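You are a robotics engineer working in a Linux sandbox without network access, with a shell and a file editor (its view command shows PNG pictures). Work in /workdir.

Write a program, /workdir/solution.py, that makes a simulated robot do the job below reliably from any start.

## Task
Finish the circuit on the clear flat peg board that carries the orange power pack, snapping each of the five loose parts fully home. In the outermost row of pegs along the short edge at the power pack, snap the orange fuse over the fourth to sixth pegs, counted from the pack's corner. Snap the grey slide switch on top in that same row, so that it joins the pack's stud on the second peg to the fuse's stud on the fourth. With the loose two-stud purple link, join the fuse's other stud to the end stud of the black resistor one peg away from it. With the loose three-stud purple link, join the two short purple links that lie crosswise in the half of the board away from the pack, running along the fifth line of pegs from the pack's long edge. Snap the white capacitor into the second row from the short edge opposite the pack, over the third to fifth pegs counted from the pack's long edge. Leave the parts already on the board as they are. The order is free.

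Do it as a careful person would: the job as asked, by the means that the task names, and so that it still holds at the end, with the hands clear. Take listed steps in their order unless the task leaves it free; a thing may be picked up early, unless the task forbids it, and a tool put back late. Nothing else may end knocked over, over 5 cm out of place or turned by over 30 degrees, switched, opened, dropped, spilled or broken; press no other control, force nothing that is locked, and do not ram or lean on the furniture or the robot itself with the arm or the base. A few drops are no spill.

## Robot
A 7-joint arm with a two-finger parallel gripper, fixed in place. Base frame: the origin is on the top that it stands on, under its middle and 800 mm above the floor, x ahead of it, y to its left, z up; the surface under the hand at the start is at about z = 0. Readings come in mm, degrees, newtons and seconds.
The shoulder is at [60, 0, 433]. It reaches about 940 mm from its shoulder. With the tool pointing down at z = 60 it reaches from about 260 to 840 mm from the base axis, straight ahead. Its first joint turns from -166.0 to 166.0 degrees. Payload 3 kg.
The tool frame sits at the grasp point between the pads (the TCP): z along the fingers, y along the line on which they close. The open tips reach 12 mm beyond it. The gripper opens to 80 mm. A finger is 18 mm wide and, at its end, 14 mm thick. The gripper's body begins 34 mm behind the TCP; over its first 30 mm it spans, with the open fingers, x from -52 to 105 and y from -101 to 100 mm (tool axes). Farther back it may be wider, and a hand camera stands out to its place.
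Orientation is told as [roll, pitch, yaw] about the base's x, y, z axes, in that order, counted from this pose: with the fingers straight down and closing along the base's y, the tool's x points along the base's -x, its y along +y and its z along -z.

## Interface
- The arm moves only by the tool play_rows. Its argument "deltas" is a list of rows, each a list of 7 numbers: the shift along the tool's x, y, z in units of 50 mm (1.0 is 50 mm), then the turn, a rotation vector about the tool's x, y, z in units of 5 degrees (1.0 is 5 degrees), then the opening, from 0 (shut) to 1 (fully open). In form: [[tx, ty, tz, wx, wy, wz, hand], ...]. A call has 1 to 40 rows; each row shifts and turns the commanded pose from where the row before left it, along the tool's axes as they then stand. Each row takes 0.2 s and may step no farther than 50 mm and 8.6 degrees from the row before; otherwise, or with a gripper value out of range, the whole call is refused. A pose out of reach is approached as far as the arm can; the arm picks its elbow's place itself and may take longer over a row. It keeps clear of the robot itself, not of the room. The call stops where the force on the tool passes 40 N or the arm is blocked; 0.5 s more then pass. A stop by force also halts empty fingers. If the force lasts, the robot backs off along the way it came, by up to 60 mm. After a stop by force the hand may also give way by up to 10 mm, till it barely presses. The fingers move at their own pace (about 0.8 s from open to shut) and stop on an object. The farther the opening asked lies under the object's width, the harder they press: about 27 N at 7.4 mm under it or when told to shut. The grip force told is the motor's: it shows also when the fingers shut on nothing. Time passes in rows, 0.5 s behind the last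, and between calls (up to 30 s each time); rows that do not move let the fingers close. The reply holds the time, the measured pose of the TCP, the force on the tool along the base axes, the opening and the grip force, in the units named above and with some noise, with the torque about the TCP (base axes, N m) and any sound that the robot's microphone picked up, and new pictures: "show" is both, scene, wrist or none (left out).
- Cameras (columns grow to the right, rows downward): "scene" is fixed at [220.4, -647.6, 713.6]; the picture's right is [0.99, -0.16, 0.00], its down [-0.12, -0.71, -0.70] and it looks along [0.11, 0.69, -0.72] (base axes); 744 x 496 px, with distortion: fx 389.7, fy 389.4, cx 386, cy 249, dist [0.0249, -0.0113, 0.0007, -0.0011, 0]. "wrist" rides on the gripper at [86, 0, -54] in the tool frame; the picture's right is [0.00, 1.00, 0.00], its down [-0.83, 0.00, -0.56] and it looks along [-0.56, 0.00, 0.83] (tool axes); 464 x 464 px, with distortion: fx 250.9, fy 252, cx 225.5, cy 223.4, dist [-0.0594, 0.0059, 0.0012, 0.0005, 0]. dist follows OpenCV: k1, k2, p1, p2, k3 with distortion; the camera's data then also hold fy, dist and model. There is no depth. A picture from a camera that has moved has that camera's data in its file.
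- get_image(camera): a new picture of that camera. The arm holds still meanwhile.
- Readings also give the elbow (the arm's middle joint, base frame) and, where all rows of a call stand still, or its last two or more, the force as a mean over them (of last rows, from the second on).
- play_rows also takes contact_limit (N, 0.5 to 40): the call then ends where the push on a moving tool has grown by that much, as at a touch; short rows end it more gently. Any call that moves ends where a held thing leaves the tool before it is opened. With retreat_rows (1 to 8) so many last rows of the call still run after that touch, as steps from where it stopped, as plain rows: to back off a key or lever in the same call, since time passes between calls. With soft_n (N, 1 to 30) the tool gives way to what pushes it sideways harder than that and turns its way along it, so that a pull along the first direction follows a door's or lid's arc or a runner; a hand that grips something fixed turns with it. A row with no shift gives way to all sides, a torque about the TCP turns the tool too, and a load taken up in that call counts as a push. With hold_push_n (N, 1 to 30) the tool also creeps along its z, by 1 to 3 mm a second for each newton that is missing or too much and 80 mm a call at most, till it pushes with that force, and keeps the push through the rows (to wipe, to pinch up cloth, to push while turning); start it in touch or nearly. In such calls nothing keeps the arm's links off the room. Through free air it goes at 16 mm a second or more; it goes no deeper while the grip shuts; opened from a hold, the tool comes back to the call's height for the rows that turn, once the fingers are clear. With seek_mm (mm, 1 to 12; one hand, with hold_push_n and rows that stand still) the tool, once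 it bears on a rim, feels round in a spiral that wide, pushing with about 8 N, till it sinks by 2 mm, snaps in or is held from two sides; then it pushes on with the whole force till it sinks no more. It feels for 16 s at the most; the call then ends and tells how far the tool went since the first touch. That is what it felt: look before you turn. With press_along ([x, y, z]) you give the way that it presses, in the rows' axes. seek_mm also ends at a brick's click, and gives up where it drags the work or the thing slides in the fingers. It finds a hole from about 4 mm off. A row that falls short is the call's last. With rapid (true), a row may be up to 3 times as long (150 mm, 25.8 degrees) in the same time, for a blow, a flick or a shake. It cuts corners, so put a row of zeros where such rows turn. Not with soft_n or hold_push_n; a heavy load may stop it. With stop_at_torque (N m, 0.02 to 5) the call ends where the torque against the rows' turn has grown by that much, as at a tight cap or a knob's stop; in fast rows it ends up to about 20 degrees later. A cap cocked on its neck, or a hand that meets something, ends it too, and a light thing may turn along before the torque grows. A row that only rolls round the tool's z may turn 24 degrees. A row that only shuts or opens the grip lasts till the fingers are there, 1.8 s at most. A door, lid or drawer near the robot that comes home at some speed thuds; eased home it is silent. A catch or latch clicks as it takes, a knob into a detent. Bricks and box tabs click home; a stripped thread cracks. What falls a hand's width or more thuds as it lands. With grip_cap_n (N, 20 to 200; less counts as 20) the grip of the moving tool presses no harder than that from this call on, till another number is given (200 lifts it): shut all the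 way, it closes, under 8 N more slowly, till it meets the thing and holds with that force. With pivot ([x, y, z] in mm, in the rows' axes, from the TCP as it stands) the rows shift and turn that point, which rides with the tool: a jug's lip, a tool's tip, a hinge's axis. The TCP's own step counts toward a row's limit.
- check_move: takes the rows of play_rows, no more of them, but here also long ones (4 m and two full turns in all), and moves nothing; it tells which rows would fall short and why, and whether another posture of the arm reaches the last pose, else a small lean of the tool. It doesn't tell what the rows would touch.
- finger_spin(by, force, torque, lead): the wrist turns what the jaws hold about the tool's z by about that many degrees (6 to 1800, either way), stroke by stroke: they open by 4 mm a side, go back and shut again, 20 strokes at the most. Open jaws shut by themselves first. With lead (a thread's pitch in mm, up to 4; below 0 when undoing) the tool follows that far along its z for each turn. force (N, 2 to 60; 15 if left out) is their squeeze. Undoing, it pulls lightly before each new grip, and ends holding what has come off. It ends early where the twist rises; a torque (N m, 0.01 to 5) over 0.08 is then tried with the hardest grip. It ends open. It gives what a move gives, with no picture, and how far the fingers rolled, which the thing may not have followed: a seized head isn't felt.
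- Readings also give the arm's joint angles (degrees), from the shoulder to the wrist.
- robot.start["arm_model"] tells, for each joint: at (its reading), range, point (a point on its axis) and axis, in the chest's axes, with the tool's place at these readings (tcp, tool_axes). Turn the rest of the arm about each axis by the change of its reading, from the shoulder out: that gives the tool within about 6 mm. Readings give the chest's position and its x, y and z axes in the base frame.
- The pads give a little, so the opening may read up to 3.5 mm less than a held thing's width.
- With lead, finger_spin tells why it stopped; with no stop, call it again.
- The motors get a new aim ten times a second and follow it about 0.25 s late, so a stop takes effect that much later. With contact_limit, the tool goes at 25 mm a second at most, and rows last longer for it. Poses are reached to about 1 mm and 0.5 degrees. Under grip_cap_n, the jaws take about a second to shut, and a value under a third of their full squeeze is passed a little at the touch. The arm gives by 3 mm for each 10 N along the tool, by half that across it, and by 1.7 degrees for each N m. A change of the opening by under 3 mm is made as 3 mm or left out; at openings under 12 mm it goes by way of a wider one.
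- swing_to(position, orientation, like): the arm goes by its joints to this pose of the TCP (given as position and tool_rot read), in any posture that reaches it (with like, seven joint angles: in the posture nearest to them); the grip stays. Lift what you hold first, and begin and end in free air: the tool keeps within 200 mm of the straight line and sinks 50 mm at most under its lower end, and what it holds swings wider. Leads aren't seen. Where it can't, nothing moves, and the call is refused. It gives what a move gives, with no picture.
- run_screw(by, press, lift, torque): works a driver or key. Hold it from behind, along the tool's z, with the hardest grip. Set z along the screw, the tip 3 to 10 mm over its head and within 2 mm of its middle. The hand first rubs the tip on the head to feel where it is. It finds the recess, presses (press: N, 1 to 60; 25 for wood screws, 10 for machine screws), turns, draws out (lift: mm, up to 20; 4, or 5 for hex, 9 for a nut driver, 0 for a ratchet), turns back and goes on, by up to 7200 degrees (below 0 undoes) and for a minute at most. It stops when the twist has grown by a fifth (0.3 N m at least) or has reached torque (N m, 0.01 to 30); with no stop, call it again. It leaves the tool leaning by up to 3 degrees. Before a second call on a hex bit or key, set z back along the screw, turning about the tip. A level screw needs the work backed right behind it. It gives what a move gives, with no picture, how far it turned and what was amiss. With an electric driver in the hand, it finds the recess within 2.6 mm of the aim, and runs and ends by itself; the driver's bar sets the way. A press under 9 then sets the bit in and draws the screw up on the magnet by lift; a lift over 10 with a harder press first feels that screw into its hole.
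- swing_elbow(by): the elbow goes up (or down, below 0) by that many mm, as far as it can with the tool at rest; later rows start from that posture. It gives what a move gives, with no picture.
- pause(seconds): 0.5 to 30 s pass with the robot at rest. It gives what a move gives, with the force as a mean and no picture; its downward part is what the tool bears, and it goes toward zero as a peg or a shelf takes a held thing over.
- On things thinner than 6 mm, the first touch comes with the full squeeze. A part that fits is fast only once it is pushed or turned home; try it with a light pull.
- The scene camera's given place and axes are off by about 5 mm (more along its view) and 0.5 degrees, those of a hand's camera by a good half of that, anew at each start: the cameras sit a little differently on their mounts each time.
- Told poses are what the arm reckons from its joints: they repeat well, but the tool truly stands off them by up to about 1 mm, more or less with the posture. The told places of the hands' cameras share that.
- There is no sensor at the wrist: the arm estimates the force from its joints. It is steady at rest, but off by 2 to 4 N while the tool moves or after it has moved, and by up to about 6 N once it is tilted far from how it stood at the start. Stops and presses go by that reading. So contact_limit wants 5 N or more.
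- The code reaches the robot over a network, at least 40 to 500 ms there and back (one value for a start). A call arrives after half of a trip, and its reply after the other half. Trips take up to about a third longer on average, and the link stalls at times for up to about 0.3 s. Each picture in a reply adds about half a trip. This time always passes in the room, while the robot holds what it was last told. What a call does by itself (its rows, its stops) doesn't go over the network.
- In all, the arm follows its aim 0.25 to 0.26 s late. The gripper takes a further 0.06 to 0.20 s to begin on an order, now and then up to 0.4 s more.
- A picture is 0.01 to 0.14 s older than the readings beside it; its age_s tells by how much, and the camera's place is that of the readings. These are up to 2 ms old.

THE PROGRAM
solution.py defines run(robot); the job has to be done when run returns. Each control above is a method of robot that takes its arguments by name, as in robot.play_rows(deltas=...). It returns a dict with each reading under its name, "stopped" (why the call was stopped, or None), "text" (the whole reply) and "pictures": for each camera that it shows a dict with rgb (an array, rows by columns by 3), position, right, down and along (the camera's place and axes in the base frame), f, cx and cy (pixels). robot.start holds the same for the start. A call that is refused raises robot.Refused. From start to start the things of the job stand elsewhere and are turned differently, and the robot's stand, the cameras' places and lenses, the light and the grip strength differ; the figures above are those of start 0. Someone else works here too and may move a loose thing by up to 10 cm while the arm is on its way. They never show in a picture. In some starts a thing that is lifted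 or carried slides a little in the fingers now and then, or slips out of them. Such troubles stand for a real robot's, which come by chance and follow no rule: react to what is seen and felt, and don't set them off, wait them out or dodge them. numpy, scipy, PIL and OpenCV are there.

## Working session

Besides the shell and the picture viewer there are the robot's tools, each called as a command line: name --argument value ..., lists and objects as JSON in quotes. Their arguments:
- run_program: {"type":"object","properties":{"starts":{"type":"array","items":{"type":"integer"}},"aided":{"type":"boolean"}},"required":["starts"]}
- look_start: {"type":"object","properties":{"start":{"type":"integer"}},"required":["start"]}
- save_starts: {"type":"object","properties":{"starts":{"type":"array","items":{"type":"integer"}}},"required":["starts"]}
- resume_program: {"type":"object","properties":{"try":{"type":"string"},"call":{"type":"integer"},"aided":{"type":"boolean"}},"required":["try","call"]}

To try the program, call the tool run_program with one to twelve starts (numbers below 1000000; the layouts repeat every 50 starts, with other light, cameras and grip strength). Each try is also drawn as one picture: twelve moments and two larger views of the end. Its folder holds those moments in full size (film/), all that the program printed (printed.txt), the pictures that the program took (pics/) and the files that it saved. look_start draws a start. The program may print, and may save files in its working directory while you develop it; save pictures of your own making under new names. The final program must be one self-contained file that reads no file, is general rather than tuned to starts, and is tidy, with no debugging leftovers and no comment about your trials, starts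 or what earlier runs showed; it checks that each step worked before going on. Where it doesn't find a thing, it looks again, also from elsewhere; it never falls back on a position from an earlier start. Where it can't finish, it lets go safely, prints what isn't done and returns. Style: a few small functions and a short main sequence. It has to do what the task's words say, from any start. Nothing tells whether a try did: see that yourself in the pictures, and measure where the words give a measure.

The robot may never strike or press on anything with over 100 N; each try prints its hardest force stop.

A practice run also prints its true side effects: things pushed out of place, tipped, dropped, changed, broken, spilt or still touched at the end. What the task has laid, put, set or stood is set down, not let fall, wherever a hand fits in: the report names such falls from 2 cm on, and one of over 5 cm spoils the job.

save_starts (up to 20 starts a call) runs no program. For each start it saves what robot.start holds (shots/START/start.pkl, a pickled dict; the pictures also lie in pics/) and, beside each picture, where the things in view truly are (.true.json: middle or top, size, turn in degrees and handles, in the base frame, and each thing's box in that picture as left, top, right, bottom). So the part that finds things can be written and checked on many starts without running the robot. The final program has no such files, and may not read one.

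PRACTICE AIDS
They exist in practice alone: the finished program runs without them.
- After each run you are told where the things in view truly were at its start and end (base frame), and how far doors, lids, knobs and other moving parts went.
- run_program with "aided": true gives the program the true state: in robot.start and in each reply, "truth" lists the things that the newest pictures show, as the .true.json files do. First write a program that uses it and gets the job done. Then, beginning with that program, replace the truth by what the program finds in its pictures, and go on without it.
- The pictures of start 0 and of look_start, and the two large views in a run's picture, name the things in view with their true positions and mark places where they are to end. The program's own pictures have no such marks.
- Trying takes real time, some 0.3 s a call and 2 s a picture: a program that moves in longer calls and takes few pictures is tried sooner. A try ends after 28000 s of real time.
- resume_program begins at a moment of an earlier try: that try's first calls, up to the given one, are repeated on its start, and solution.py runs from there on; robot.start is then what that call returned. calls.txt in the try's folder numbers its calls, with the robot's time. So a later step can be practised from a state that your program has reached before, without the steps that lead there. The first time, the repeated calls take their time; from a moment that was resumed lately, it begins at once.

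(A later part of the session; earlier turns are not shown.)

View /workdir/tmp/a.png

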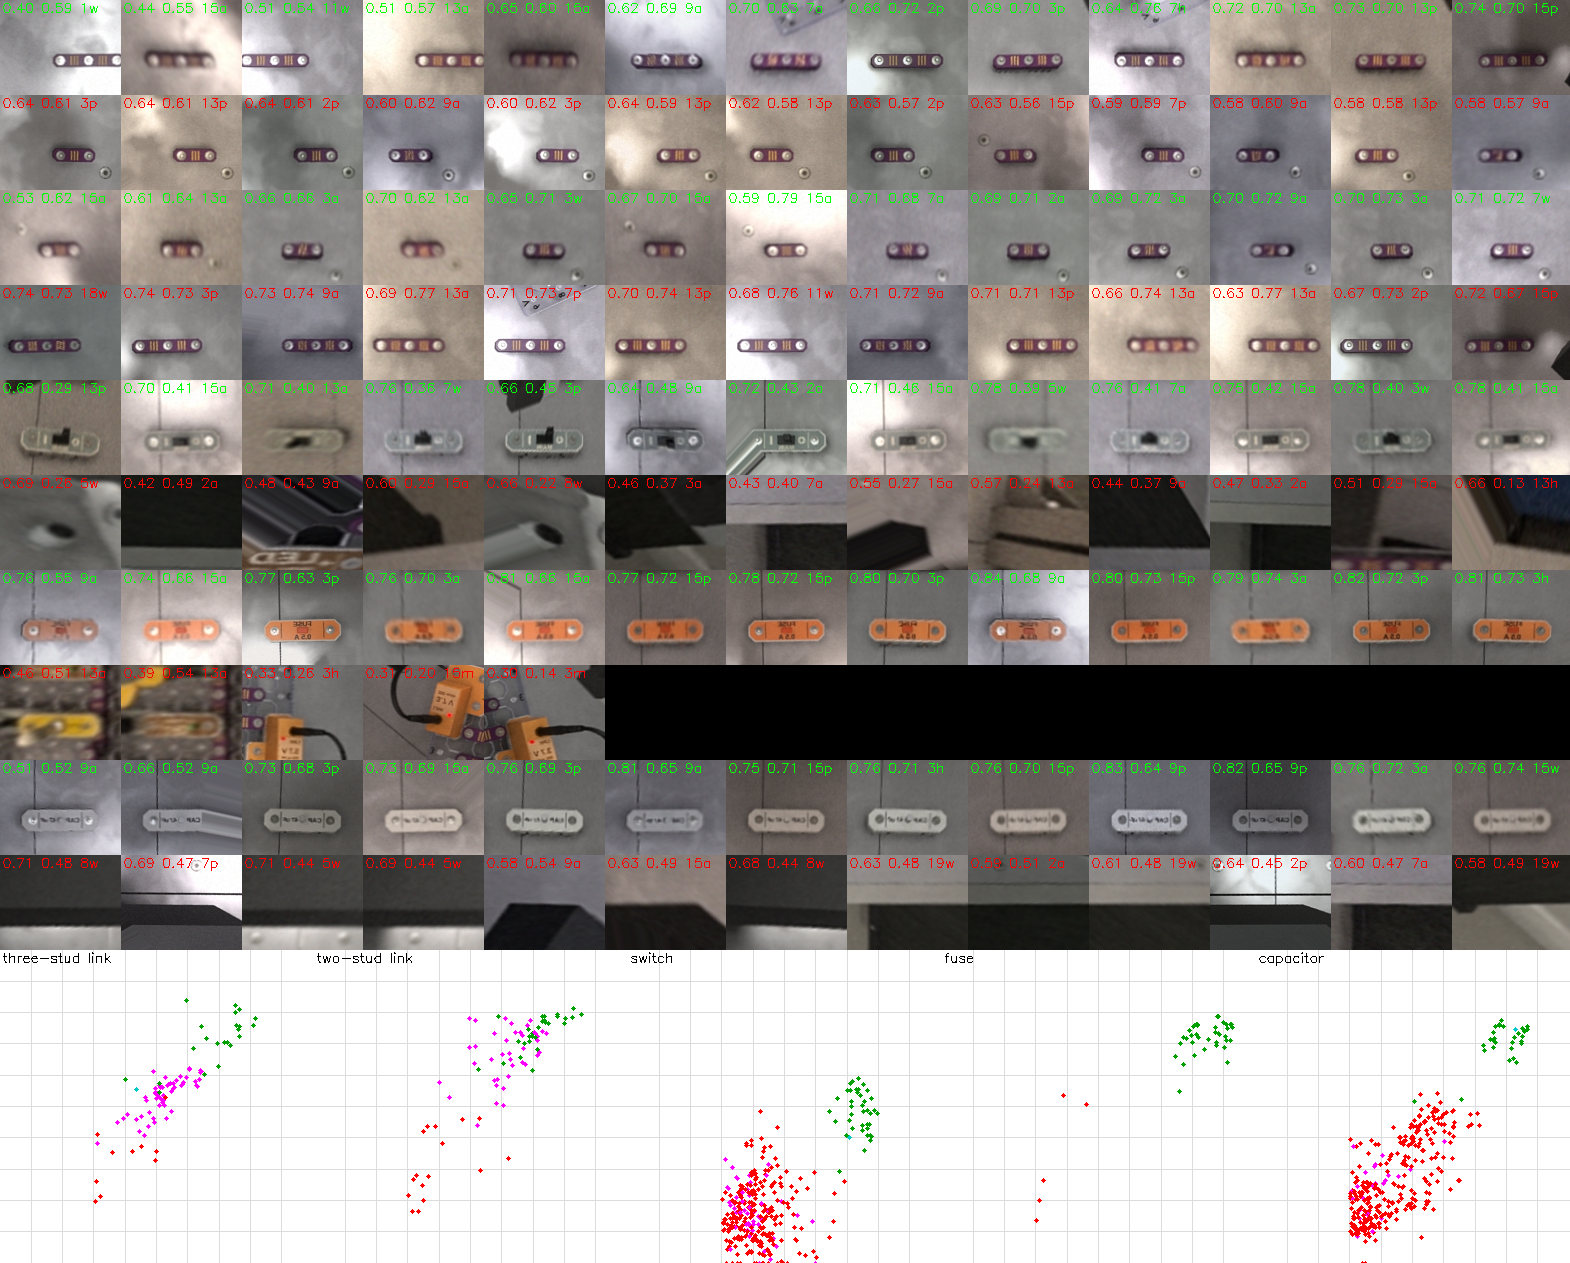

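```bash
cd /workdir; ls; ls dev tmp runs; cat dev/base.py; cat dev/vis.py
```

```text
dev
pics
runs
shots
solution.py
start0
tmp
dev:
base.py
geo.py
sheet.py
vis.py

runs:
002_start1
003_start0
004_start0
005_start0
006_start13
006_start15
006_start2
006_start3
006_start7
006_start9

tmp:
a.png
b.png
ba.pkl
ba.py
co.pkl
co.py
lay.py
o.py
pf.py
s.txt
sc0.png
sc1.png
sc2.png
sc3.png
sc4.png
w.txt
import numpy as np, cv2, pickle, json
from scipy.spatial.transform import Rotation as Rot
R0=np.diag([-1.,1,-1])
def rz(a):
    return Rot.from_euler('z',a,degrees=True).as_matrix()
class Arm:
    def __init__(s,robot):
        s.r=robot; s.last=robot.start; s.hand=1.0; s.n=0; s.truth={}
        s.note(robot.start)
    def note(s,o):
        s.last=o
        tr=o.get('truth')
        if tr is not None: s.rawtruth=tr
    @property
    def p(s): return np.array(s.last['position'],float)
    @property
    def R(s): return Rot.from_euler('xyz',s.last['tool_rot'],degrees=True).as_matrix()@R0
    def rows(s,p,R,step=40,ang=8,hand=None):
        if hand is not None: s.hand=hand
        p0,Ra=s.p,s.R
        w=Rot.from_matrix(Ra.T@R).as_rotvec(degrees=True)
        n=int(max(1,np.ceil(np.linalg.norm(p-p0)/step),np.ceil(np.linalg.norm(w)/ang)))
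        out=[]
        for i in range(n):
            Ri=Ra@Rot.from_rotvec(w*i/n,degrees=True).as_matrix()
            out.append([*(Ri.T@(p-p0)/n/50),*(w/n/5),s.hand])
        return [[float(v) for v in r] for r in out]
    def go(s,p,R=None,step=40,hand=None,still=0,**kw):
        R=s.R if R is None else R
        rows=s.rows(np.array(p,float),R,step,hand=hand)+[[0,0,0,0,0,0,s.hand]]*still
        while rows:
            o=s.r.play_rows(deltas=rows[:40],**kw); rows=rows[40:]; s.note(o)
            if o['stopped']: print('STOP',o['stopped']); break
        return o
    def grip(s,mm,n=4,**kw):
        s.hand=mm/80
        o=s.r.play_rows(deltas=[[0,0,0,0,0,0,s.hand]]*n,**kw); s.note(o); return o
    def look(s,cam='wrist',tag=None):
        o=s.r.get_image(camera=cam)
        if 'truth' in o: s.rawtruth=o['truth']
        pic=o['pictures'][cam]
        s.n+=1
        pickle.dump({'pic':pic,'read':{k:v for k,v in s.last.items() if k!='pictures'},'truth':o.get('truth')},open(f'v{s.n:03d}_{tag or cam}.pkl','wb'))
        return pic
def down(yaw): return rz(yaw)@R0
def brief(o): return {k:o.get(k) for k in('t','position','tool_rot','force','moment','gripper_width','grip_force','stopped')}
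def say(tag,o):
    extra=[l for l in o['text'].split('\n') if not l.split(':')[0] in ('t','position','tool_rot','force','moment','gripper_width','grip_force','joint angles','elbow','chest position','chest axes') and not l.startswith('joints allow') and not l.startswith('truth')]
    print(tag,o['t'],o['position'],o['tool_rot'],'F',o['force'],'M',o['moment'],'w',o['gripper_width'],o['grip_force'],o['stopped'],[e[:200] for e in extra])
def tr(a,*names):
    for x in a.rawtruth:
        if any(n in x['name'] for n in names): print('   T',x['name'],x.get('centre'),x.get('yaw'),x.get('tilt'),x.get('foot_top_z'))
SH=np.array([60.,0])
def azim(p): return np.degrees(np.arctan2(p[1]-SH[1],p[0]-SH[0]))
def relyaw(p,yaw): return (yaw-azim(p)+135)%360-135
def travel(a,p,yaw,pitch=0,hand=None,still=1):
    if hand is not None: a.hand=hand
    p0,Ra=a.p,a.R; e=a.last['tool_rot']
    s0=np.array([np.hypot(*(p0[:2]-SH)),azim(p0),p0[2],relyaw(p0,e[2]),e[1],e[0]])
    s1=np.array([np.hypot(*(p[:2]-SH)),azim(p),p[2],relyaw(p,yaw),pitch,0])
    d=s1-s0
    n=int(np.ceil(max(1,np.sqrt(d[0]**2+d[2]**2+(np.radians(d[1])*max(s0[0],s1[0]))**2)/40,np.hypot(d[1]+d[3],d[4])/8)))
    rows=[]
    for i in range(1,n+1):
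        s=s0+d*i/n; az=np.radians(s[1])
        q=np.array([SH[0]+s[0]*np.cos(az),s[0]*np.sin(az),s[2]]); R=Rot.from_euler('xyz',[s[5],s[4],s[1]+s[3]],degrees=True).as_matrix()@R0
        rows.append([float(v) for v in [*(Ra.T@(q-p0)/50),*(Rot.from_matrix(Ra.T@R).as_rotvec(degrees=True)/5),a.hand]]); p0,Ra=q,R
    rows+=[[0,0,0,0,0,0,a.hand]]*still
    while rows:
        o=a.r.play_rows(deltas=rows[:40]); rows=rows[40:]; a.note(o)
        if o['stopped']: print('STOP',o['stopped']); break
    return o
from collections import namedtuple
from functools import lru_cache

import cv2
import numpy as np
from scipy.optimize import least_squares
from scipy.spatial.transform import Rotation

Kind = namedtuple("Kind", "length width studs colour ink")
PURPLE, ORANGE, BLACK = (105, 40, 100), (235, 120, 50), (45, 50, 50)
WHITE, SILVER, YELLOW = (215, 215, 210), (170, 170, 170), (225, 170, 90)
KINDS = {
    "two-stud link": Kind(42, 13, (-14, 14), PURPLE, None),
    "three-stud link": Kind(70, 13, (-28, 0, 28), PURPLE, None),
    "fuse": Kind(78, 22, (-28, 28), ORANGE, BLACK),
    "switch": Kind(78, 22, (-28, 28), (115, 128, 125), WHITE),
    "capacitor": Kind(78, 22, (-28, 28), WHITE, BLACK),
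    "resistor": Kind(78, 22, (-28, 28), BLACK, WHITE),
    "tapped resistor": Kind(78, 22, (-28, 0, 28), BLACK, WHITE),
}
BODY = 7.5
PLATE = 4.5
FITTED = [
    ("resistor", 56, -70, 90, 1), ("tapped resistor", 28, -70, 90, 1),
    ("tapped resistor", 56, 14, 90, 1), ("tapped resistor", -28, 14, 90, 1),
    ("three-stud link", -28, -42, 0, 1), ("two-stud link", -42, -70, 0, 1),
    ("two-stud link", 14, 14, 0, 1), ("two-stud link", 42, 70, 0, 1),
    ("two-stud link", -28, -28, 90, 2), ("two-stud link", 28, -84, 90, 2),
    ("two-stud link", 56, -28, 90, 2),
]
FINE = 4
BLUR = 0.7


def pose(x=0.0, y=0.0, z=0.0, yaw=0.0, pitch=0.0, roll=0.0):
    T = np.eye(4)
    T[:3, :3] = Rotation.from_euler("xyz", [roll, pitch, yaw], degrees=True).as_matrix()
    T[:3, 3] = x, y, z
    return T


def apply(T, points):
    return np.asarray(points, float) @ T[:3, :3].T + T[:3, 3]


def heading(T):
    return np.degrees(np.arctan2(T[1, 0], T[0, 0]))


def wrap(angle, middle=0.0):
    return (angle - middle + 180) % 360 - 180 + middle


class View:
    def __init__(self, picture, mount=np.eye(4)):
        self.rgb = np.asarray(picture["rgb"], np.float32)
        self.told = np.eye(4)
        self.told[:3] = np.column_stack([picture[k] for k in ("right", "down", "along", "position")])
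        self.camera = self.told @ mount
        self.focal = np.array([picture["f"], picture.get("fy", picture["f"])])
        self.centre = np.array([picture["cx"], picture["cy"]])
        self.dist = picture.get("dist", np.zeros(5))
        self.clear = np.array(self.rgb.shape[1::-1]) - 3
        if self.rgb.shape[0]==self.rgb.shape[1]: self.clear[1]=self.centre[1]+0.24*self.focal[1]

    def project(self, points):
        local = apply(np.linalg.inv(self.camera), points)
        x, y = np.moveaxis(local[..., :2] / np.maximum(local[..., 2:], 1e-3), -1, 0)
        r2 = np.minimum(x * x + y * y, 4.0)
        k1, k2, p1, p2, k3 = self.dist
        gain = 1 + r2 * (k1 + r2 * (k2 + r2 * k3))
        x, y = np.clip(x, -3, 3), np.clip(y, -3, 3)
        u = x * gain + 2 * p1 * x * y + p2 * (r2 + 2 * x * x)
        v = y * gain + 2 * p2 * x * y + p1 * (r2 + 2 * y * y)
        return np.stack([u, v], -1) * self.focal + self.centre

    def shows(self, pixels):
        return ((pixels > 2) & (pixels < self.clear)).all(-1)

    def flatten(self, T, half_x, half_y, scale):
        pixels = self.project(apply(T, grid(half_x, half_y, scale))).astype(np.float32)
        return cv2.remap(self.rgb, pixels, None, cv2.INTER_CUBIC, borderMode=cv2.BORDER_REPLICATE), pixels


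def grid(half_x, half_y, scale):
    nx, ny = round(half_x * scale), round(half_y * scale)
    y, x = np.mgrid[-ny:ny + 1, -nx:nx + 1] / scale
    return np.dstack([x, y, 0 * x])


def outline(kind, x, y):
    """Signed distance from the part's eight-sided outline."""
    dx, dy = abs(x) - kind.length / 2, abs(y) - kind.width / 2
    return np.maximum(np.maximum(dx, dy), (dx + dy + 0.275 * kind.width) / np.sqrt(2))


def paint(image, name, x, y, scale):
    kind = KINDS[name]

    def fill(distance, colour):
        cover = np.clip(0.5 - distance * scale, 0, 1)[..., None]
        image[:] = image * (1 - cover) + cover * colour

    def bar(at, half_x, half_y):
        return np.maximum(abs(x - at) - half_x, abs(y) - half_y)

    edge = outline(kind, x, y)
    if kind.ink:
        fill(edge, WHITE)
        fill(edge + 1.0, kind.colour)
        for at in (-21.25, 21.25):
            fill(bar(at, 0.4, 7.7), kind.ink)
    else:
        fill(edge, kind.colour)
        for at in np.add.outer(kind.studs[1:], (-17, -14, -11)).ravel():
            fill(bar(at, 0.7, 4.6), YELLOW)
    for at in kind.studs:
        fill(np.hypot(x - at, y) - 4.5, SILVER)


def edges(image):
    smooth = cv2.GaussianBlur(np.sqrt(np.maximum(image, 0)), (0, 0), 1.0)
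    gy, gx = np.gradient(smooth, axis=(0, 1))
    field = np.dstack([(gx * gx - gy * gy).sum(-1), (2 * gx * gy).sum(-1)])
    size = np.linalg.norm(field, axis=-1, keepdims=True) + 1e-9
    return (field / size ** 0.65).astype(np.float32)


@lru_cache(None)
def face(name):
    kind = KINDS[name]
    x, y, _ = np.moveaxis(grid(kind.length / 2 + 3, kind.width / 2 + 3, FINE), -1, 0)
    image = np.full(x.shape + (3,), 140, np.float32)
    paint(image, name, x, y, FINE)
    return image


def marks(name):
    kind = KINDS[name]
    between = [(at, 2.0, 12.5) for at in (-21.25, 21.25)] if kind.ink else [(at - 14, 5.5, 7.5) for at in kind.studs[1:]]
    return between + [(at, 5.5, 5.5) for at in kind.studs]


def peak(scores):
    j, i = np.unravel_index(scores.argmax(), scores.shape)
    if not (0 < i < scores.shape[1] - 1 and 0 < j < scores.shape[0] - 1):
        return 0.0, np.zeros(2)
    top = [(a - c) / (2 * (a - 2 * b + c) - 1e-9) for a, b, c in (scores[j, i - 1:i + 2], scores[j - 1:j + 2, i])]
    return scores[j, i], np.array([i, j]) + top - (np.array(scores.shape[::-1]) - 1) / 2


def sight(view, name, T, play, mode=None):
    """Each mark of the part that is expected at T: its place on the part, its pixel and the score."""
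    kind = KINDS[name]
    seen = edges(view.flatten(T, kind.length / 2 + 3 + play, kind.width / 2 + 3 + play, FINE)[0])
    found = []
    for at, half_x, half_y in marks(name):
        pixels = view.project(apply(T, [[at, 0, 0], [at + 1, 0, 0], [at, 1, 0]]))
        blur = np.minimum(BLUR * FINE / (np.linalg.norm(pixels[1:] - pixels[0], axis=1) + 1e-6), 10)
        model = edges(cv2.GaussianBlur(face(name), (0, 0), blur[0], sigmaY=blur[1]))
        left, right = (round(model.shape[1] // 2 + (at + s * half_x) * FINE) for s in (-1, 1))
        top, bottom = (round(model.shape[0] // 2 + s * half_y * FINE) for s in (-1, 1))
        more = 2 * play * FINE + 1
        score, shift = peak(cv2.matchTemplate(seen[top:bottom + more, left:right + more],
                                              model[top:bottom + 1, left:right + 1], cv2.TM_CCORR_NORMED))
        found.append(([at, 0, 0], view.project(apply(T, [at + shift[0] / FINE, shift[1] / FINE, 0])), score))
    return found


def tones(image, scale, wide):
    """Local contrast in brightness and in two hues, free of exposure, shadow and colour cast."""
    r, g, b = np.moveaxis(np.log(np.maximum(image, 0) + 20), -1, 0)
    tone = np.dstack([(r + g + b) / 3, HUE[0] * ((r + b) / 2 - g), HUE[1] * (r - b)]).astype(np.float32)
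    return cv2.GaussianBlur(tone, (0, 0), SM) - cv2.GaussianBlur(tone, (0, 0), wide * scale)

HUE=(3.0,1.5); SM=0.6; WIDE=(9,18); SOFT=1.3; FLOOR=0.04; RING=10


def coarse(name):
    return (0.25, WIDE[1], 150) if name == "board" else (0.5, WIDE[0], 60)


@lru_cache(None)
def pattern(name, yaw, ground):
    scale, wide, half = coarse(name)
    points = apply(pose(yaw=-yaw), grid(round(half * scale) / scale, round(half * scale) / scale, 1))
    x, y, _ = np.moveaxis(points, -1, 0)
    image = np.full(points.shape, ground, np.float32)
    if name == "board":
        image[(abs(x + 70) < 23) & (abs(y + 112) < 24) | (abs(x + 81) < 12) & (abs(y + 86) < 26)] = ORANGE
        for part, *place, turn, _ in FITTED:
            paint(image, part, *np.moveaxis(apply(np.linalg.inv(pose(*place, yaw=turn)), points), -1, 0)[:2], 1)
        inside = (abs(x) < 100) & (abs(y + 20) < 125)
    else:
        paint(image, name, x, y, 1)
        if name == "switch":
            image[(abs(x) < 9) & (abs(y) < 4.5)] = 25
        if name == "capacitor":
            image[(abs(x) < 20) & (abs(y) < 2)] = 150
        inside = outline(KINDS[name], x, y) < RING
    step = round(1 / scale)
    mask = inside[::step, ::step].astype(np.float32)
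    image = tones(cv2.GaussianBlur(image, (0, 0), SOFT)[::step, ::step], scale, wide) * mask[..., None]
    return image / np.linalg.norm(image), mask


def spot(view, name, near=None):
    """Likely poses of the thing in a view, best first, each with its score."""
    scale, wide, _ = coarse(name)
    T = pose(*(view.camera[:2, 3] if near is None else near), z=12 if name == "board" else 5)
    half = 1000 if near is None else 240
    flat, pixels = view.flatten(T, half, half, scale)
    detail = np.sqrt(abs(np.linalg.det(np.stack(np.gradient(pixels, axis=(0, 1)), -1)))) * scale
    valid = view.shows(pixels) & (detail > 0.6 * scale) & (detail < 10)
    if not valid.any():
        return []
    left, top, w, h = cv2.boundingRect(valid.astype(np.uint8))
    valid = valid[top:top + h, left:left + w]
    image = tones(flat[top:top + h, left:left + w], scale, wide) * valid[..., None]
    energy = (image ** 2).sum(-1) + FLOOR ** 2
    best, turn = np.zeros(valid.shape), np.zeros(valid.shape)
    for yaw in range(0, 360, 5) if name == "board" else range(0, 180, 10):
        for ground in (135, 330) if name == "capacitor" else (150,):
            model, mask = pattern(name, yaw, ground)
            score = sum(cv2.filter2D(image[..., c], -1, model[..., c], borderType=0) for c in range(3))
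            score /= np.sqrt(cv2.filter2D(energy, -1, mask))
            turn[score > best] = yaw
            best = np.maximum(best, score)
    rows, columns = np.nonzero((best == cv2.dilate(best, np.ones((21, 21)))) & (best > 0.3) & valid)
    hits = [(best[j, i], T @ pose((i + left) / scale - half, (j + top) / scale - half, yaw=turn[j, i]))
            for j, i in zip(rows, columns)]
    return sorted(hits, key=lambda hit: -hit[0])


def shape_fit(view, name, T):
    """Turn and shift T till the part's edges match best; gives the match and the pose."""
    kind = KINDS[name]
    T = pose(*T[:2, 3], BODY, heading(T))
    pixels = view.project(apply(T, [[0, 0, 0], [1, 0, 0], [0, 1, 0]]))
    blur = np.minimum(BLUR * 2 / (np.linalg.norm(pixels[1:] - pixels[0], axis=1) + 1e-6), 8)
    x, y, _ = np.moveaxis(grid(kind.length / 2 + 7, kind.width / 2 + 7, 2), -1, 0)
    image = np.full(x.shape + (3,), GR, np.float32)
    paint(image, name, x, y, 2)
    model = edges(cv2.GaussianBlur(image, (0, 0), blur[0], sigmaY=blur[1]))
    fits = []
    for yaw in range(-33, 34, 3):
        turned = T @ pose(yaw=yaw)
        seen = edges(view.flatten(turned, kind.length / 2 + 17, kind.width / 2 + 14, 2)[0])
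        score, shift = peak(cv2.matchTemplate(seen, model, cv2.TM_CCORR_NORMED))
        fits.append((score, turned @ pose(*shift / 2)))
    return max(fits, key=lambda fit: fit[0])
GR=100
```

```bash
cd /workdir; cat dev/geo.py; cat tmp/ba.py; cat tmp/pf.py; cat tmp/co.py; cat solution.py | tail -80
```

```text
import numpy as np,cv2,pickle,json
def project(pic,P):
    P=np.asarray(P,float); d=P-pic['position']
    z=d@pic['along']; zz=np.where(z>1,z,np.nan)
    x=d@pic['right']/zz; y=d@pic['down']/zz
    k1,k2,p1,p2,k3=pic['dist']; r2=x*x+y*y
    g=1+k1*r2+k2*r2**2+k3*r2**3
    u=x*g+2*p1*x*y+p2*(r2+2*x*x); v=y*g+p1*(r2+2*y*y)+2*p2*x*y
    out=np.stack([u*pic['f']+pic['cx'],v*pic['fy']+pic['cy']],-1)
    out[~(r2<3)]=-1e4
    return out
def ray(pic,uv):
    K=np.array([[pic['f'],0,pic['cx']],[0,pic['fy'],pic['cy']],[0,0,1]])
    n=cv2.undistortPoints(np.array(uv,float).reshape(-1,1,2),K,np.array(pic['dist'])).reshape(-1,2)
    return n[:,:1]*pic['right']+n[:,1:]*pic['down']+pic['along']
def hit(pic,uv,z):
    r=ray(pic,uv); return pic['position']+r*((z-pic['position'][2])/r[:,2:])
def things(s):
    seen={}
    for c in ['scene','wrist']:
        for x in json.load(open(f'/workdir/shots/{s}/pics/000_{c}.true.json'))['things']:
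            if 'centre' in x: seen[(x['name'],tuple(x['centre']))]=x
    return list(seen.values())
def start(s): return pickle.load(open(f'/workdir/shots/{s}/start.pkl','rb'))
def tframe(s):
    ref={'slide switch module':(400,170),'fuse module':(480,170),'upper medium link':(270,-50),'capacitor module':(560,170),'red led module':(815,-68)}
    for x in things(s):
        if x['name'] in ref and (x['name']!='red led module' or x['centre'][2]==150):
            a=np.radians(x['yaw']+90); R=np.array([[np.cos(a),-np.sin(a)],[np.sin(a),np.cos(a)]])
            return R,np.array(x['centre'][:2])-R@np.array(ref[x['name']])
def rect(pic,c,yaw,z,w,h,ppm,interp=cv2.INTER_CUBIC):
    xs,ys=np.meshgrid((np.arange(int(w*ppm))+.5)/ppm-w/2,h/2-(np.arange(int(h*ppm))+.5)/ppm)
    a=np.radians(yaw); W=np.dstack([c[0]+xs*np.cos(a)-ys*np.sin(a),c[1]+xs*np.sin(a)+ys*np.cos(a),0*xs+z])
    uv=project(pic,W).astype(np.float32)
    return cv2.remap(pic['rgb'][:,:,::-1],uv[...,0],uv[...,1],interp)
def lp(f): return pickle.load(open(f,'rb'))
import sys,glob,pickle; sys.path.insert(0,'dev')
from vis import *
from geo import lp
mode=sys.argv[1]
def covered(p,layer):
    return any(l>layer and outline(KINDS[n],*apply(np.linalg.inv(pose(x,y,0,a)),p)[:2])<5 for n,x,y,a,l in FITTED)
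def obs(v,B,play):
    out=[]
    for k,(n,x,y,a,l) in enumerate(FITTED):
        P=pose(x,y,PLATE+l*BODY,a)
        for p,uv,sc in sight(v,n,B@P,play,mode):
            q=apply(P,p)
            if covered(q,l) or not(10<uv[0]<454 and 10<uv[1]<290) or sc<0.45: continue
            out.append((q,uv,sc,l,n,p[0]))
    return out
res={}
for s in (2,3,7,9,13,15):
    b=lp(f'runs/006_start{s}/T.pkl')['circuit board']
    fs=[f for f in sorted(glob.glob(f'runs/006_start{s}/v*.pkl')) if 'mid' in f or 'hover' in f]
    V=[View(lp(f)['pic']) for f in fs]
    x=np.array([0,0,0,0,0,0,*b['centre'][:2],b['yaw'],0.])
    for play in (7,3,2):
        O=[obs(v,pose(x[6],x[7],0,x[8]),play) for v in V]
        def r(x,split=False):
            out=[]
            for v,o in zip(V,O):
                v.camera=v.told@pose(*x[:6])
                if o: out.append(v.project(apply(pose(x[6],x[7],0,x[8]),[q[0]+[0,0,x[9]*(q[3]-1)] for q in o]))-[q[1] for q in o])
            return out if split else np.concatenate(out).ravel()
        x=least_squares(r,x,loss='cauchy',f_scale=0.5).x
        e=r(x).reshape(-1,2)
    d=np.linalg.norm(e,axis=1)
    print(s,np.round(x,2),b['centre'][:2],b['yaw'],len(d),'med',np.median(d).round(2),'p90',np.percentile(d,90).round(2))
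    allo=[q for o in O for q in o]
    for key in sorted(set((q[4],abs(q[5])%28==0 if 'two' not in q[4] else q[5]!=0) for q in allo)):
        m=[(q[4],abs(q[5])%28==0 if 'two' not in q[4] else q[5]!=0)==key for q in allo]
        if s in(2,13): print('    ',key,sum(m),np.median(e[m],0).round(2),np.median(d[m]).round(2),np.median([q[2] for q,mm in zip(allo,m) if mm]).round(2))
    res[s]=x
pickle.dump(res,open('tmp/ba.pkl','wb'))
import sys,glob,pickle; sys.path.insert(0,'dev')
from vis import *
from geo import lp
np.set_printoptions(suppress=True,linewidth=150)
M=lp('tmp/ba.pkl')
N={'upper medium link':'three-stud link','short link':'two-stud link','slide switch module':'switch','fuse module':'fuse','capacitor module':'capacitor'}
R={}
for s in (2,3,7,9,13,15):
    T=lp(f'runs/006_start{s}/T.pkl')
    for tn,n in N.items():
        t=T[tn]
        for f in sorted(glob.glob(f'runs/006_start{s}/v*part*.pkl')):
            d=lp(f); e=np.linalg.norm(np.array(d['read']['position'][:2])-t['centre'][:2])
            if e>40: continue
            v=View(d['pic'],pose(*M[s][:6])); y0=t['yaw']+(90 if 'link' in n else 0)
            y0=wrap(y0,d['read']['tool_rot'][2]); 
            if abs(y0-d['read']['tool_rot'][2])>90: y0+=180
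            x=np.array([*t['centre'][:2],BODY,y0]); x0=x.copy()
            for play in (3,1):
                o=sight(v,n,pose(*x),play)
                w=np.array([max(q[2]-0.3,0.01)/0.5 for q in o])[:,None]
                r=lambda x:np.r_[(w*(v.project(apply(pose(*x),[q[0] for q in o]))-[q[1] for q in o])).ravel()/0.3,(x[2]-BODY)/3]
                x=least_squares(r,x,loss='cauchy').x
            z=d['read']['position'][2]
            res=(v.project(apply(pose(*x),[q[0] for q in o]))-[q[1] for q in o])[:,1]
            R.setdefault((n,150 if z>100 else 60 if z>40 else 25),[]).append([x[2]-BODY,x[3]-x0[3],*[q[2] for q in o],*res])
for k,v in sorted(R.items()): print(k,len(v),np.mean(v,0).round(2),'sd',np.std(v,0)[:2].round(2))
import sys,glob,pickle,time; sys.path.insert(0,'dev')
from vis import *
import geo
cv2.setNumThreads(1)
REF={'three-stud link':(270,-50),'two-stud link':(270,70),'switch':(400,170),'fuse':(480,170),'capacitor':(560,170)}
def truth(s):
    R,t=geo.tframe(s); d={n:R@np.array(p)+t for n,p in REF.items()}
    b=[x for x in geo.things(s) if x['name']=='circuit board'][0]
    return d,pose(*b['centre'][:2],0,b['yaw'])
def ev(job):
    s,tag,pic=job
    v=View(pic); tr,B=truth(s); out=[]
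    for n in list(REF):
        uv=v.project(np.array([[*tr[n],5],[tr[n][0]+1,tr[n][1],5],[tr[n][0],tr[n][1]+1,5]])); H,W=v.rgb.shape[:2]
        det=np.sqrt(abs(np.linalg.det(uv[1:]-uv[0]))); uv=uv[0]
        vis=20<uv[0]<W-20 and 20<uv[1]<270
        hits=[h for h in spot(v,n) if not (abs(apply(np.linalg.inv(B),h[1][:3,3])[:2])<[97,139]).all()][:4]
        g=[h for h in hits if np.linalg.norm(h[1][:2,3]-tr[n])<28]
        for h in hits:
            ok=np.linalg.norm(h[1][:2,3]-tr[n])<28
            if ok and not vis: continue
            e,T=shape_fit(v,n,h[1])
            other=any(np.linalg.norm(h[1][:2,3]-p)<30 for p in tr.values())
            out.append((n,ok,h[0],det,s,tag,v.flatten(T,60,60,1)[0],e,other))
        if vis and not g: out.append((n,True,0,det,s,tag,v.flatten(pose(*tr[n],5),60,60,1)[0],0,True))
    return out
if __name__=='__main__':
    from multiprocessing import Pool
    t=time.time()
    jobs=[]
    for s in (2,3,7,9,13,15):
        for f in sorted(glob.glob(f'runs/006_start{s}/v*.pkl')):
            if any(k in f for k in ('around','high','part150','mid')): jobs.append((s,f.split('_')[-1][:-4],geo.lp(f)['pic']))
    jobs+=[(s,'w',geo.start(s)['pictures']['wrist']) for s in range(20)]
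    R=sum(Pool(2).map(ev,jobs),[])
    pickle.dump(R,open('tmp/co.pkl','wb'))
    rows=[]; plots=[]
    for n in list(REF):
        pl=np.full((313,314,3),255,np.uint8)
        for g in np.arange(.1,1,.1): cv2.line(pl,(int(g*313),0),(int(g*313),313),(220,220,220)); cv2.line(pl,(0,int(g*313)),(313,int(g*313)),(220,220,220))
        for r in R:
            if r[0]==n: cv2.circle(pl,(int(r[2]*313),int(313-r[7]*313)),2,((0,160,0) if r[3]>.45 else (200,200,0)) if r[1] else (255,0,255) if r[8] else (0,0,255),-1)
        cv2.putText(pl,n,(2,12),0,.45,(0,0,0)); plots.append(pl)
        for ok in (True,False):
            L=sorted([r for r in R if r[0]==n and r[1]==ok and (not ok or r[3]>0.4)],key=lambda r:(r[2]+r[7])*(1 if ok else -1))
            ims=[]
            for r in L[:13]:
                im=np.ascontiguousarray(np.clip(r[6],0,255)[:,:,::-1]).astype(np.uint8); cv2.putText(im,f'{r[2]:.2f} {r[7]:.2f} {r[4]}{r[5][0]}',(2,12),0,.45,(0,255,0) if ok else (0,0,255),1); ims.append(im[:95])
            ims+=[ims[0]*0]*(13-len(ims)); rows.append(np.hstack(ims))
    cv2.imwrite('tmp/a.png',np.vstack([r[:,:1570] for r in rows]+[np.hstack(plots)]))
    print(time.time()-t,len(jobs))
            out.append([*(Ri.T@(p-p0)/n/50),*(w/n/5),s.hand])
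        return [[float(v) for v in r] for r in out]
    def go(s,p,R=None,step=40,hand=None,still=0,**kw):
        R=s.R if R is None else R
        rows=s.rows(np.array(p,float),R,step,hand=hand)+[[0,0,0,0,0,0,s.hand]]*still
        while rows:
            o=s.r.play_rows(deltas=rows[:40],**kw); rows=rows[40:]; s.note(o)
            if o['stopped']: print('STOP',o['stopped']); break
        return o
    def grip(s,mm,n=4,**kw):
        s.hand=mm/80
        o=s.r.play_rows(deltas=[[0,0,0,0,0,0,s.hand]]*n,**kw); s.note(o); return o
    def look(s,cam='wrist',tag=None):
        o=s.r.get_image(camera=cam)
        if 'truth' in o: s.rawtruth=o['truth']
        pic=o['pictures'][cam]
        s.n+=1
        pickle.dump({'pic':pic,'read':{k:v for k,v in s.last.items() if k!='pictures'},'truth':o.get('truth')},open(f'v{s.n:03d}_{tag or cam}.pkl','wb'))
        return pic
def down(yaw): return rz(yaw)@R0
def brief(o): return {k:o.get(k) for k in('t','position','tool_rot','force','moment','gripper_width','grip_force','stopped')}
def say(tag,o):
    extra=[l for l in o['text'].split('\n') if not l.split(':')[0] in ('t','position','tool_rot','force','moment','gripper_width','grip_force','joint angles','elbow','chest position','chest axes') and not l.startswith('joints allow') and not l.startswith('truth')]
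    print(tag,o['t'],o['position'],o['tool_rot'],'F',o['force'],'M',o['moment'],'w',o['gripper_width'],o['grip_force'],o['stopped'],[e[:200] for e in extra])
def tr(a,*names):
    for x in a.rawtruth:
        if any(n in x['name'] for n in names): print('   T',x['name'],x.get('centre'),x.get('yaw'),x.get('tilt'),x.get('foot_top_z'))
SH=np.array([60.,0])
def azim(p): return np.degrees(np.arctan2(p[1]-SH[1],p[0]-SH[0]))
def relyaw(p,yaw): return (yaw-azim(p)+135)%360-135
def travel(a,p,yaw,pitch=0,hand=None,still=1):
    if hand is not None: a.hand=hand
    p0,Ra=a.p,a.R; e=a.last['tool_rot']
    s0=np.array([np.hypot(*(p0[:2]-SH)),azim(p0),p0[2],relyaw(p0,e[2]),e[1],e[0]])
    s1=np.array([np.hypot(*(p[:2]-SH)),azim(p),p[2],relyaw(p,yaw),pitch,0])
    d=s1-s0
    n=int(np.ceil(max(1,np.sqrt(d[0]**2+d[2]**2+(np.radians(d[1])*max(s0[0],s1[0]))**2)/40,np.hypot(d[1]+d[3],d[4])/8)))
    rows=[]
    for i in range(1,n+1):
        s=s0+d*i/n; az=np.radians(s[1])
        q=np.array([SH[0]+s[0]*np.cos(az),s[0]*np.sin(az),s[2]]); R=Rot.from_euler('xyz',[s[5],s[4],s[1]+s[3]],degrees=True).as_matrix()@R0
        rows.append([float(v) for v in [*(Ra.T@(q-p0)/50),*(Rot.from_matrix(Ra.T@R).as_rotvec(degrees=True)/5),a.hand]]); p0,Ra=q,R
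    rows+=[[0,0,0,0,0,0,a.hand]]*still
    while rows:
        o=a.r.play_rows(deltas=rows[:40]); rows=rows[40:]; a.note(o)
        if o['stopped']: print('STOP',o['stopped']); break
    return o
def run(robot):
    a=Arm(robot)
    T={}
    def upd():
        for x in a.rawtruth:
            if x['name'] in('circuit board','slide switch module','fuse module','capacitor module','upper medium link') or (x['name']=='short link' and x['centre'][2]==5):
                if x['centre'][2]<8: T[x['name']]=x
    upd()
    p=a.p; p[2]=300
    for rel in (-90,0,90,180):
        say('around',travel(a,p,azim(p)+rel)); a.look(tag='around'); upd()
    b=T['circuit board']; c=np.array([*b['centre'][:2],0.]); Rb=rz(b['yaw'])
    def view(t,z,yaw,tag,back=None):
        back=(z+54)*0.55-86 if back is None else back
        q=np.array([t[0],t[1],z])-rz(yaw)@[back,0,0]
        r=np.hypot(*(q[:2]-SH))
        if r>750 or r<210 or not -112<relyaw(q,yaw)<200: return
        say(tag,travel(a,q,yaw)); a.look(tag=tag); upd()
    view(c,220,azim(c),'high')
    for rel in (-70,0,70,150): view(c,130,azim(c)+rel,'mid')
    for name,xy,yaws in (('fuse',(10,-126),(180,0)),('l2',(56,-112),(90,-90)),('l3',(28,42),(90,-90)),('cap',(0,98),(0,180))):
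        for y in yaws: view(c+Rb@[*xy,0],75,b['yaw']+y,'hover'+name,0)
    travel(a,a.p+[0,0,100],a.last['tool_rot'][2])
    for n in ('upper medium link','short link','slide switch module','fuse module','capacitor module'):
        if n not in T: continue
        x=T[n]; t=np.array(x['centre'],float)
        yaw=x['yaw']+(90 if 'link' in n else 0)
        yaw=min((yaw,yaw+180),key=lambda y:abs(relyaw(t,y)-20))
        view(t,150,azim(t),'part150')
        view(t,60,yaw,'part60',0)
        view(t,25,yaw,'part25',0)
        travel(a,a.p+[0,0,70],a.last['tool_rot'][2])
    pickle.dump(T,open('T.pkl','wb'))
```

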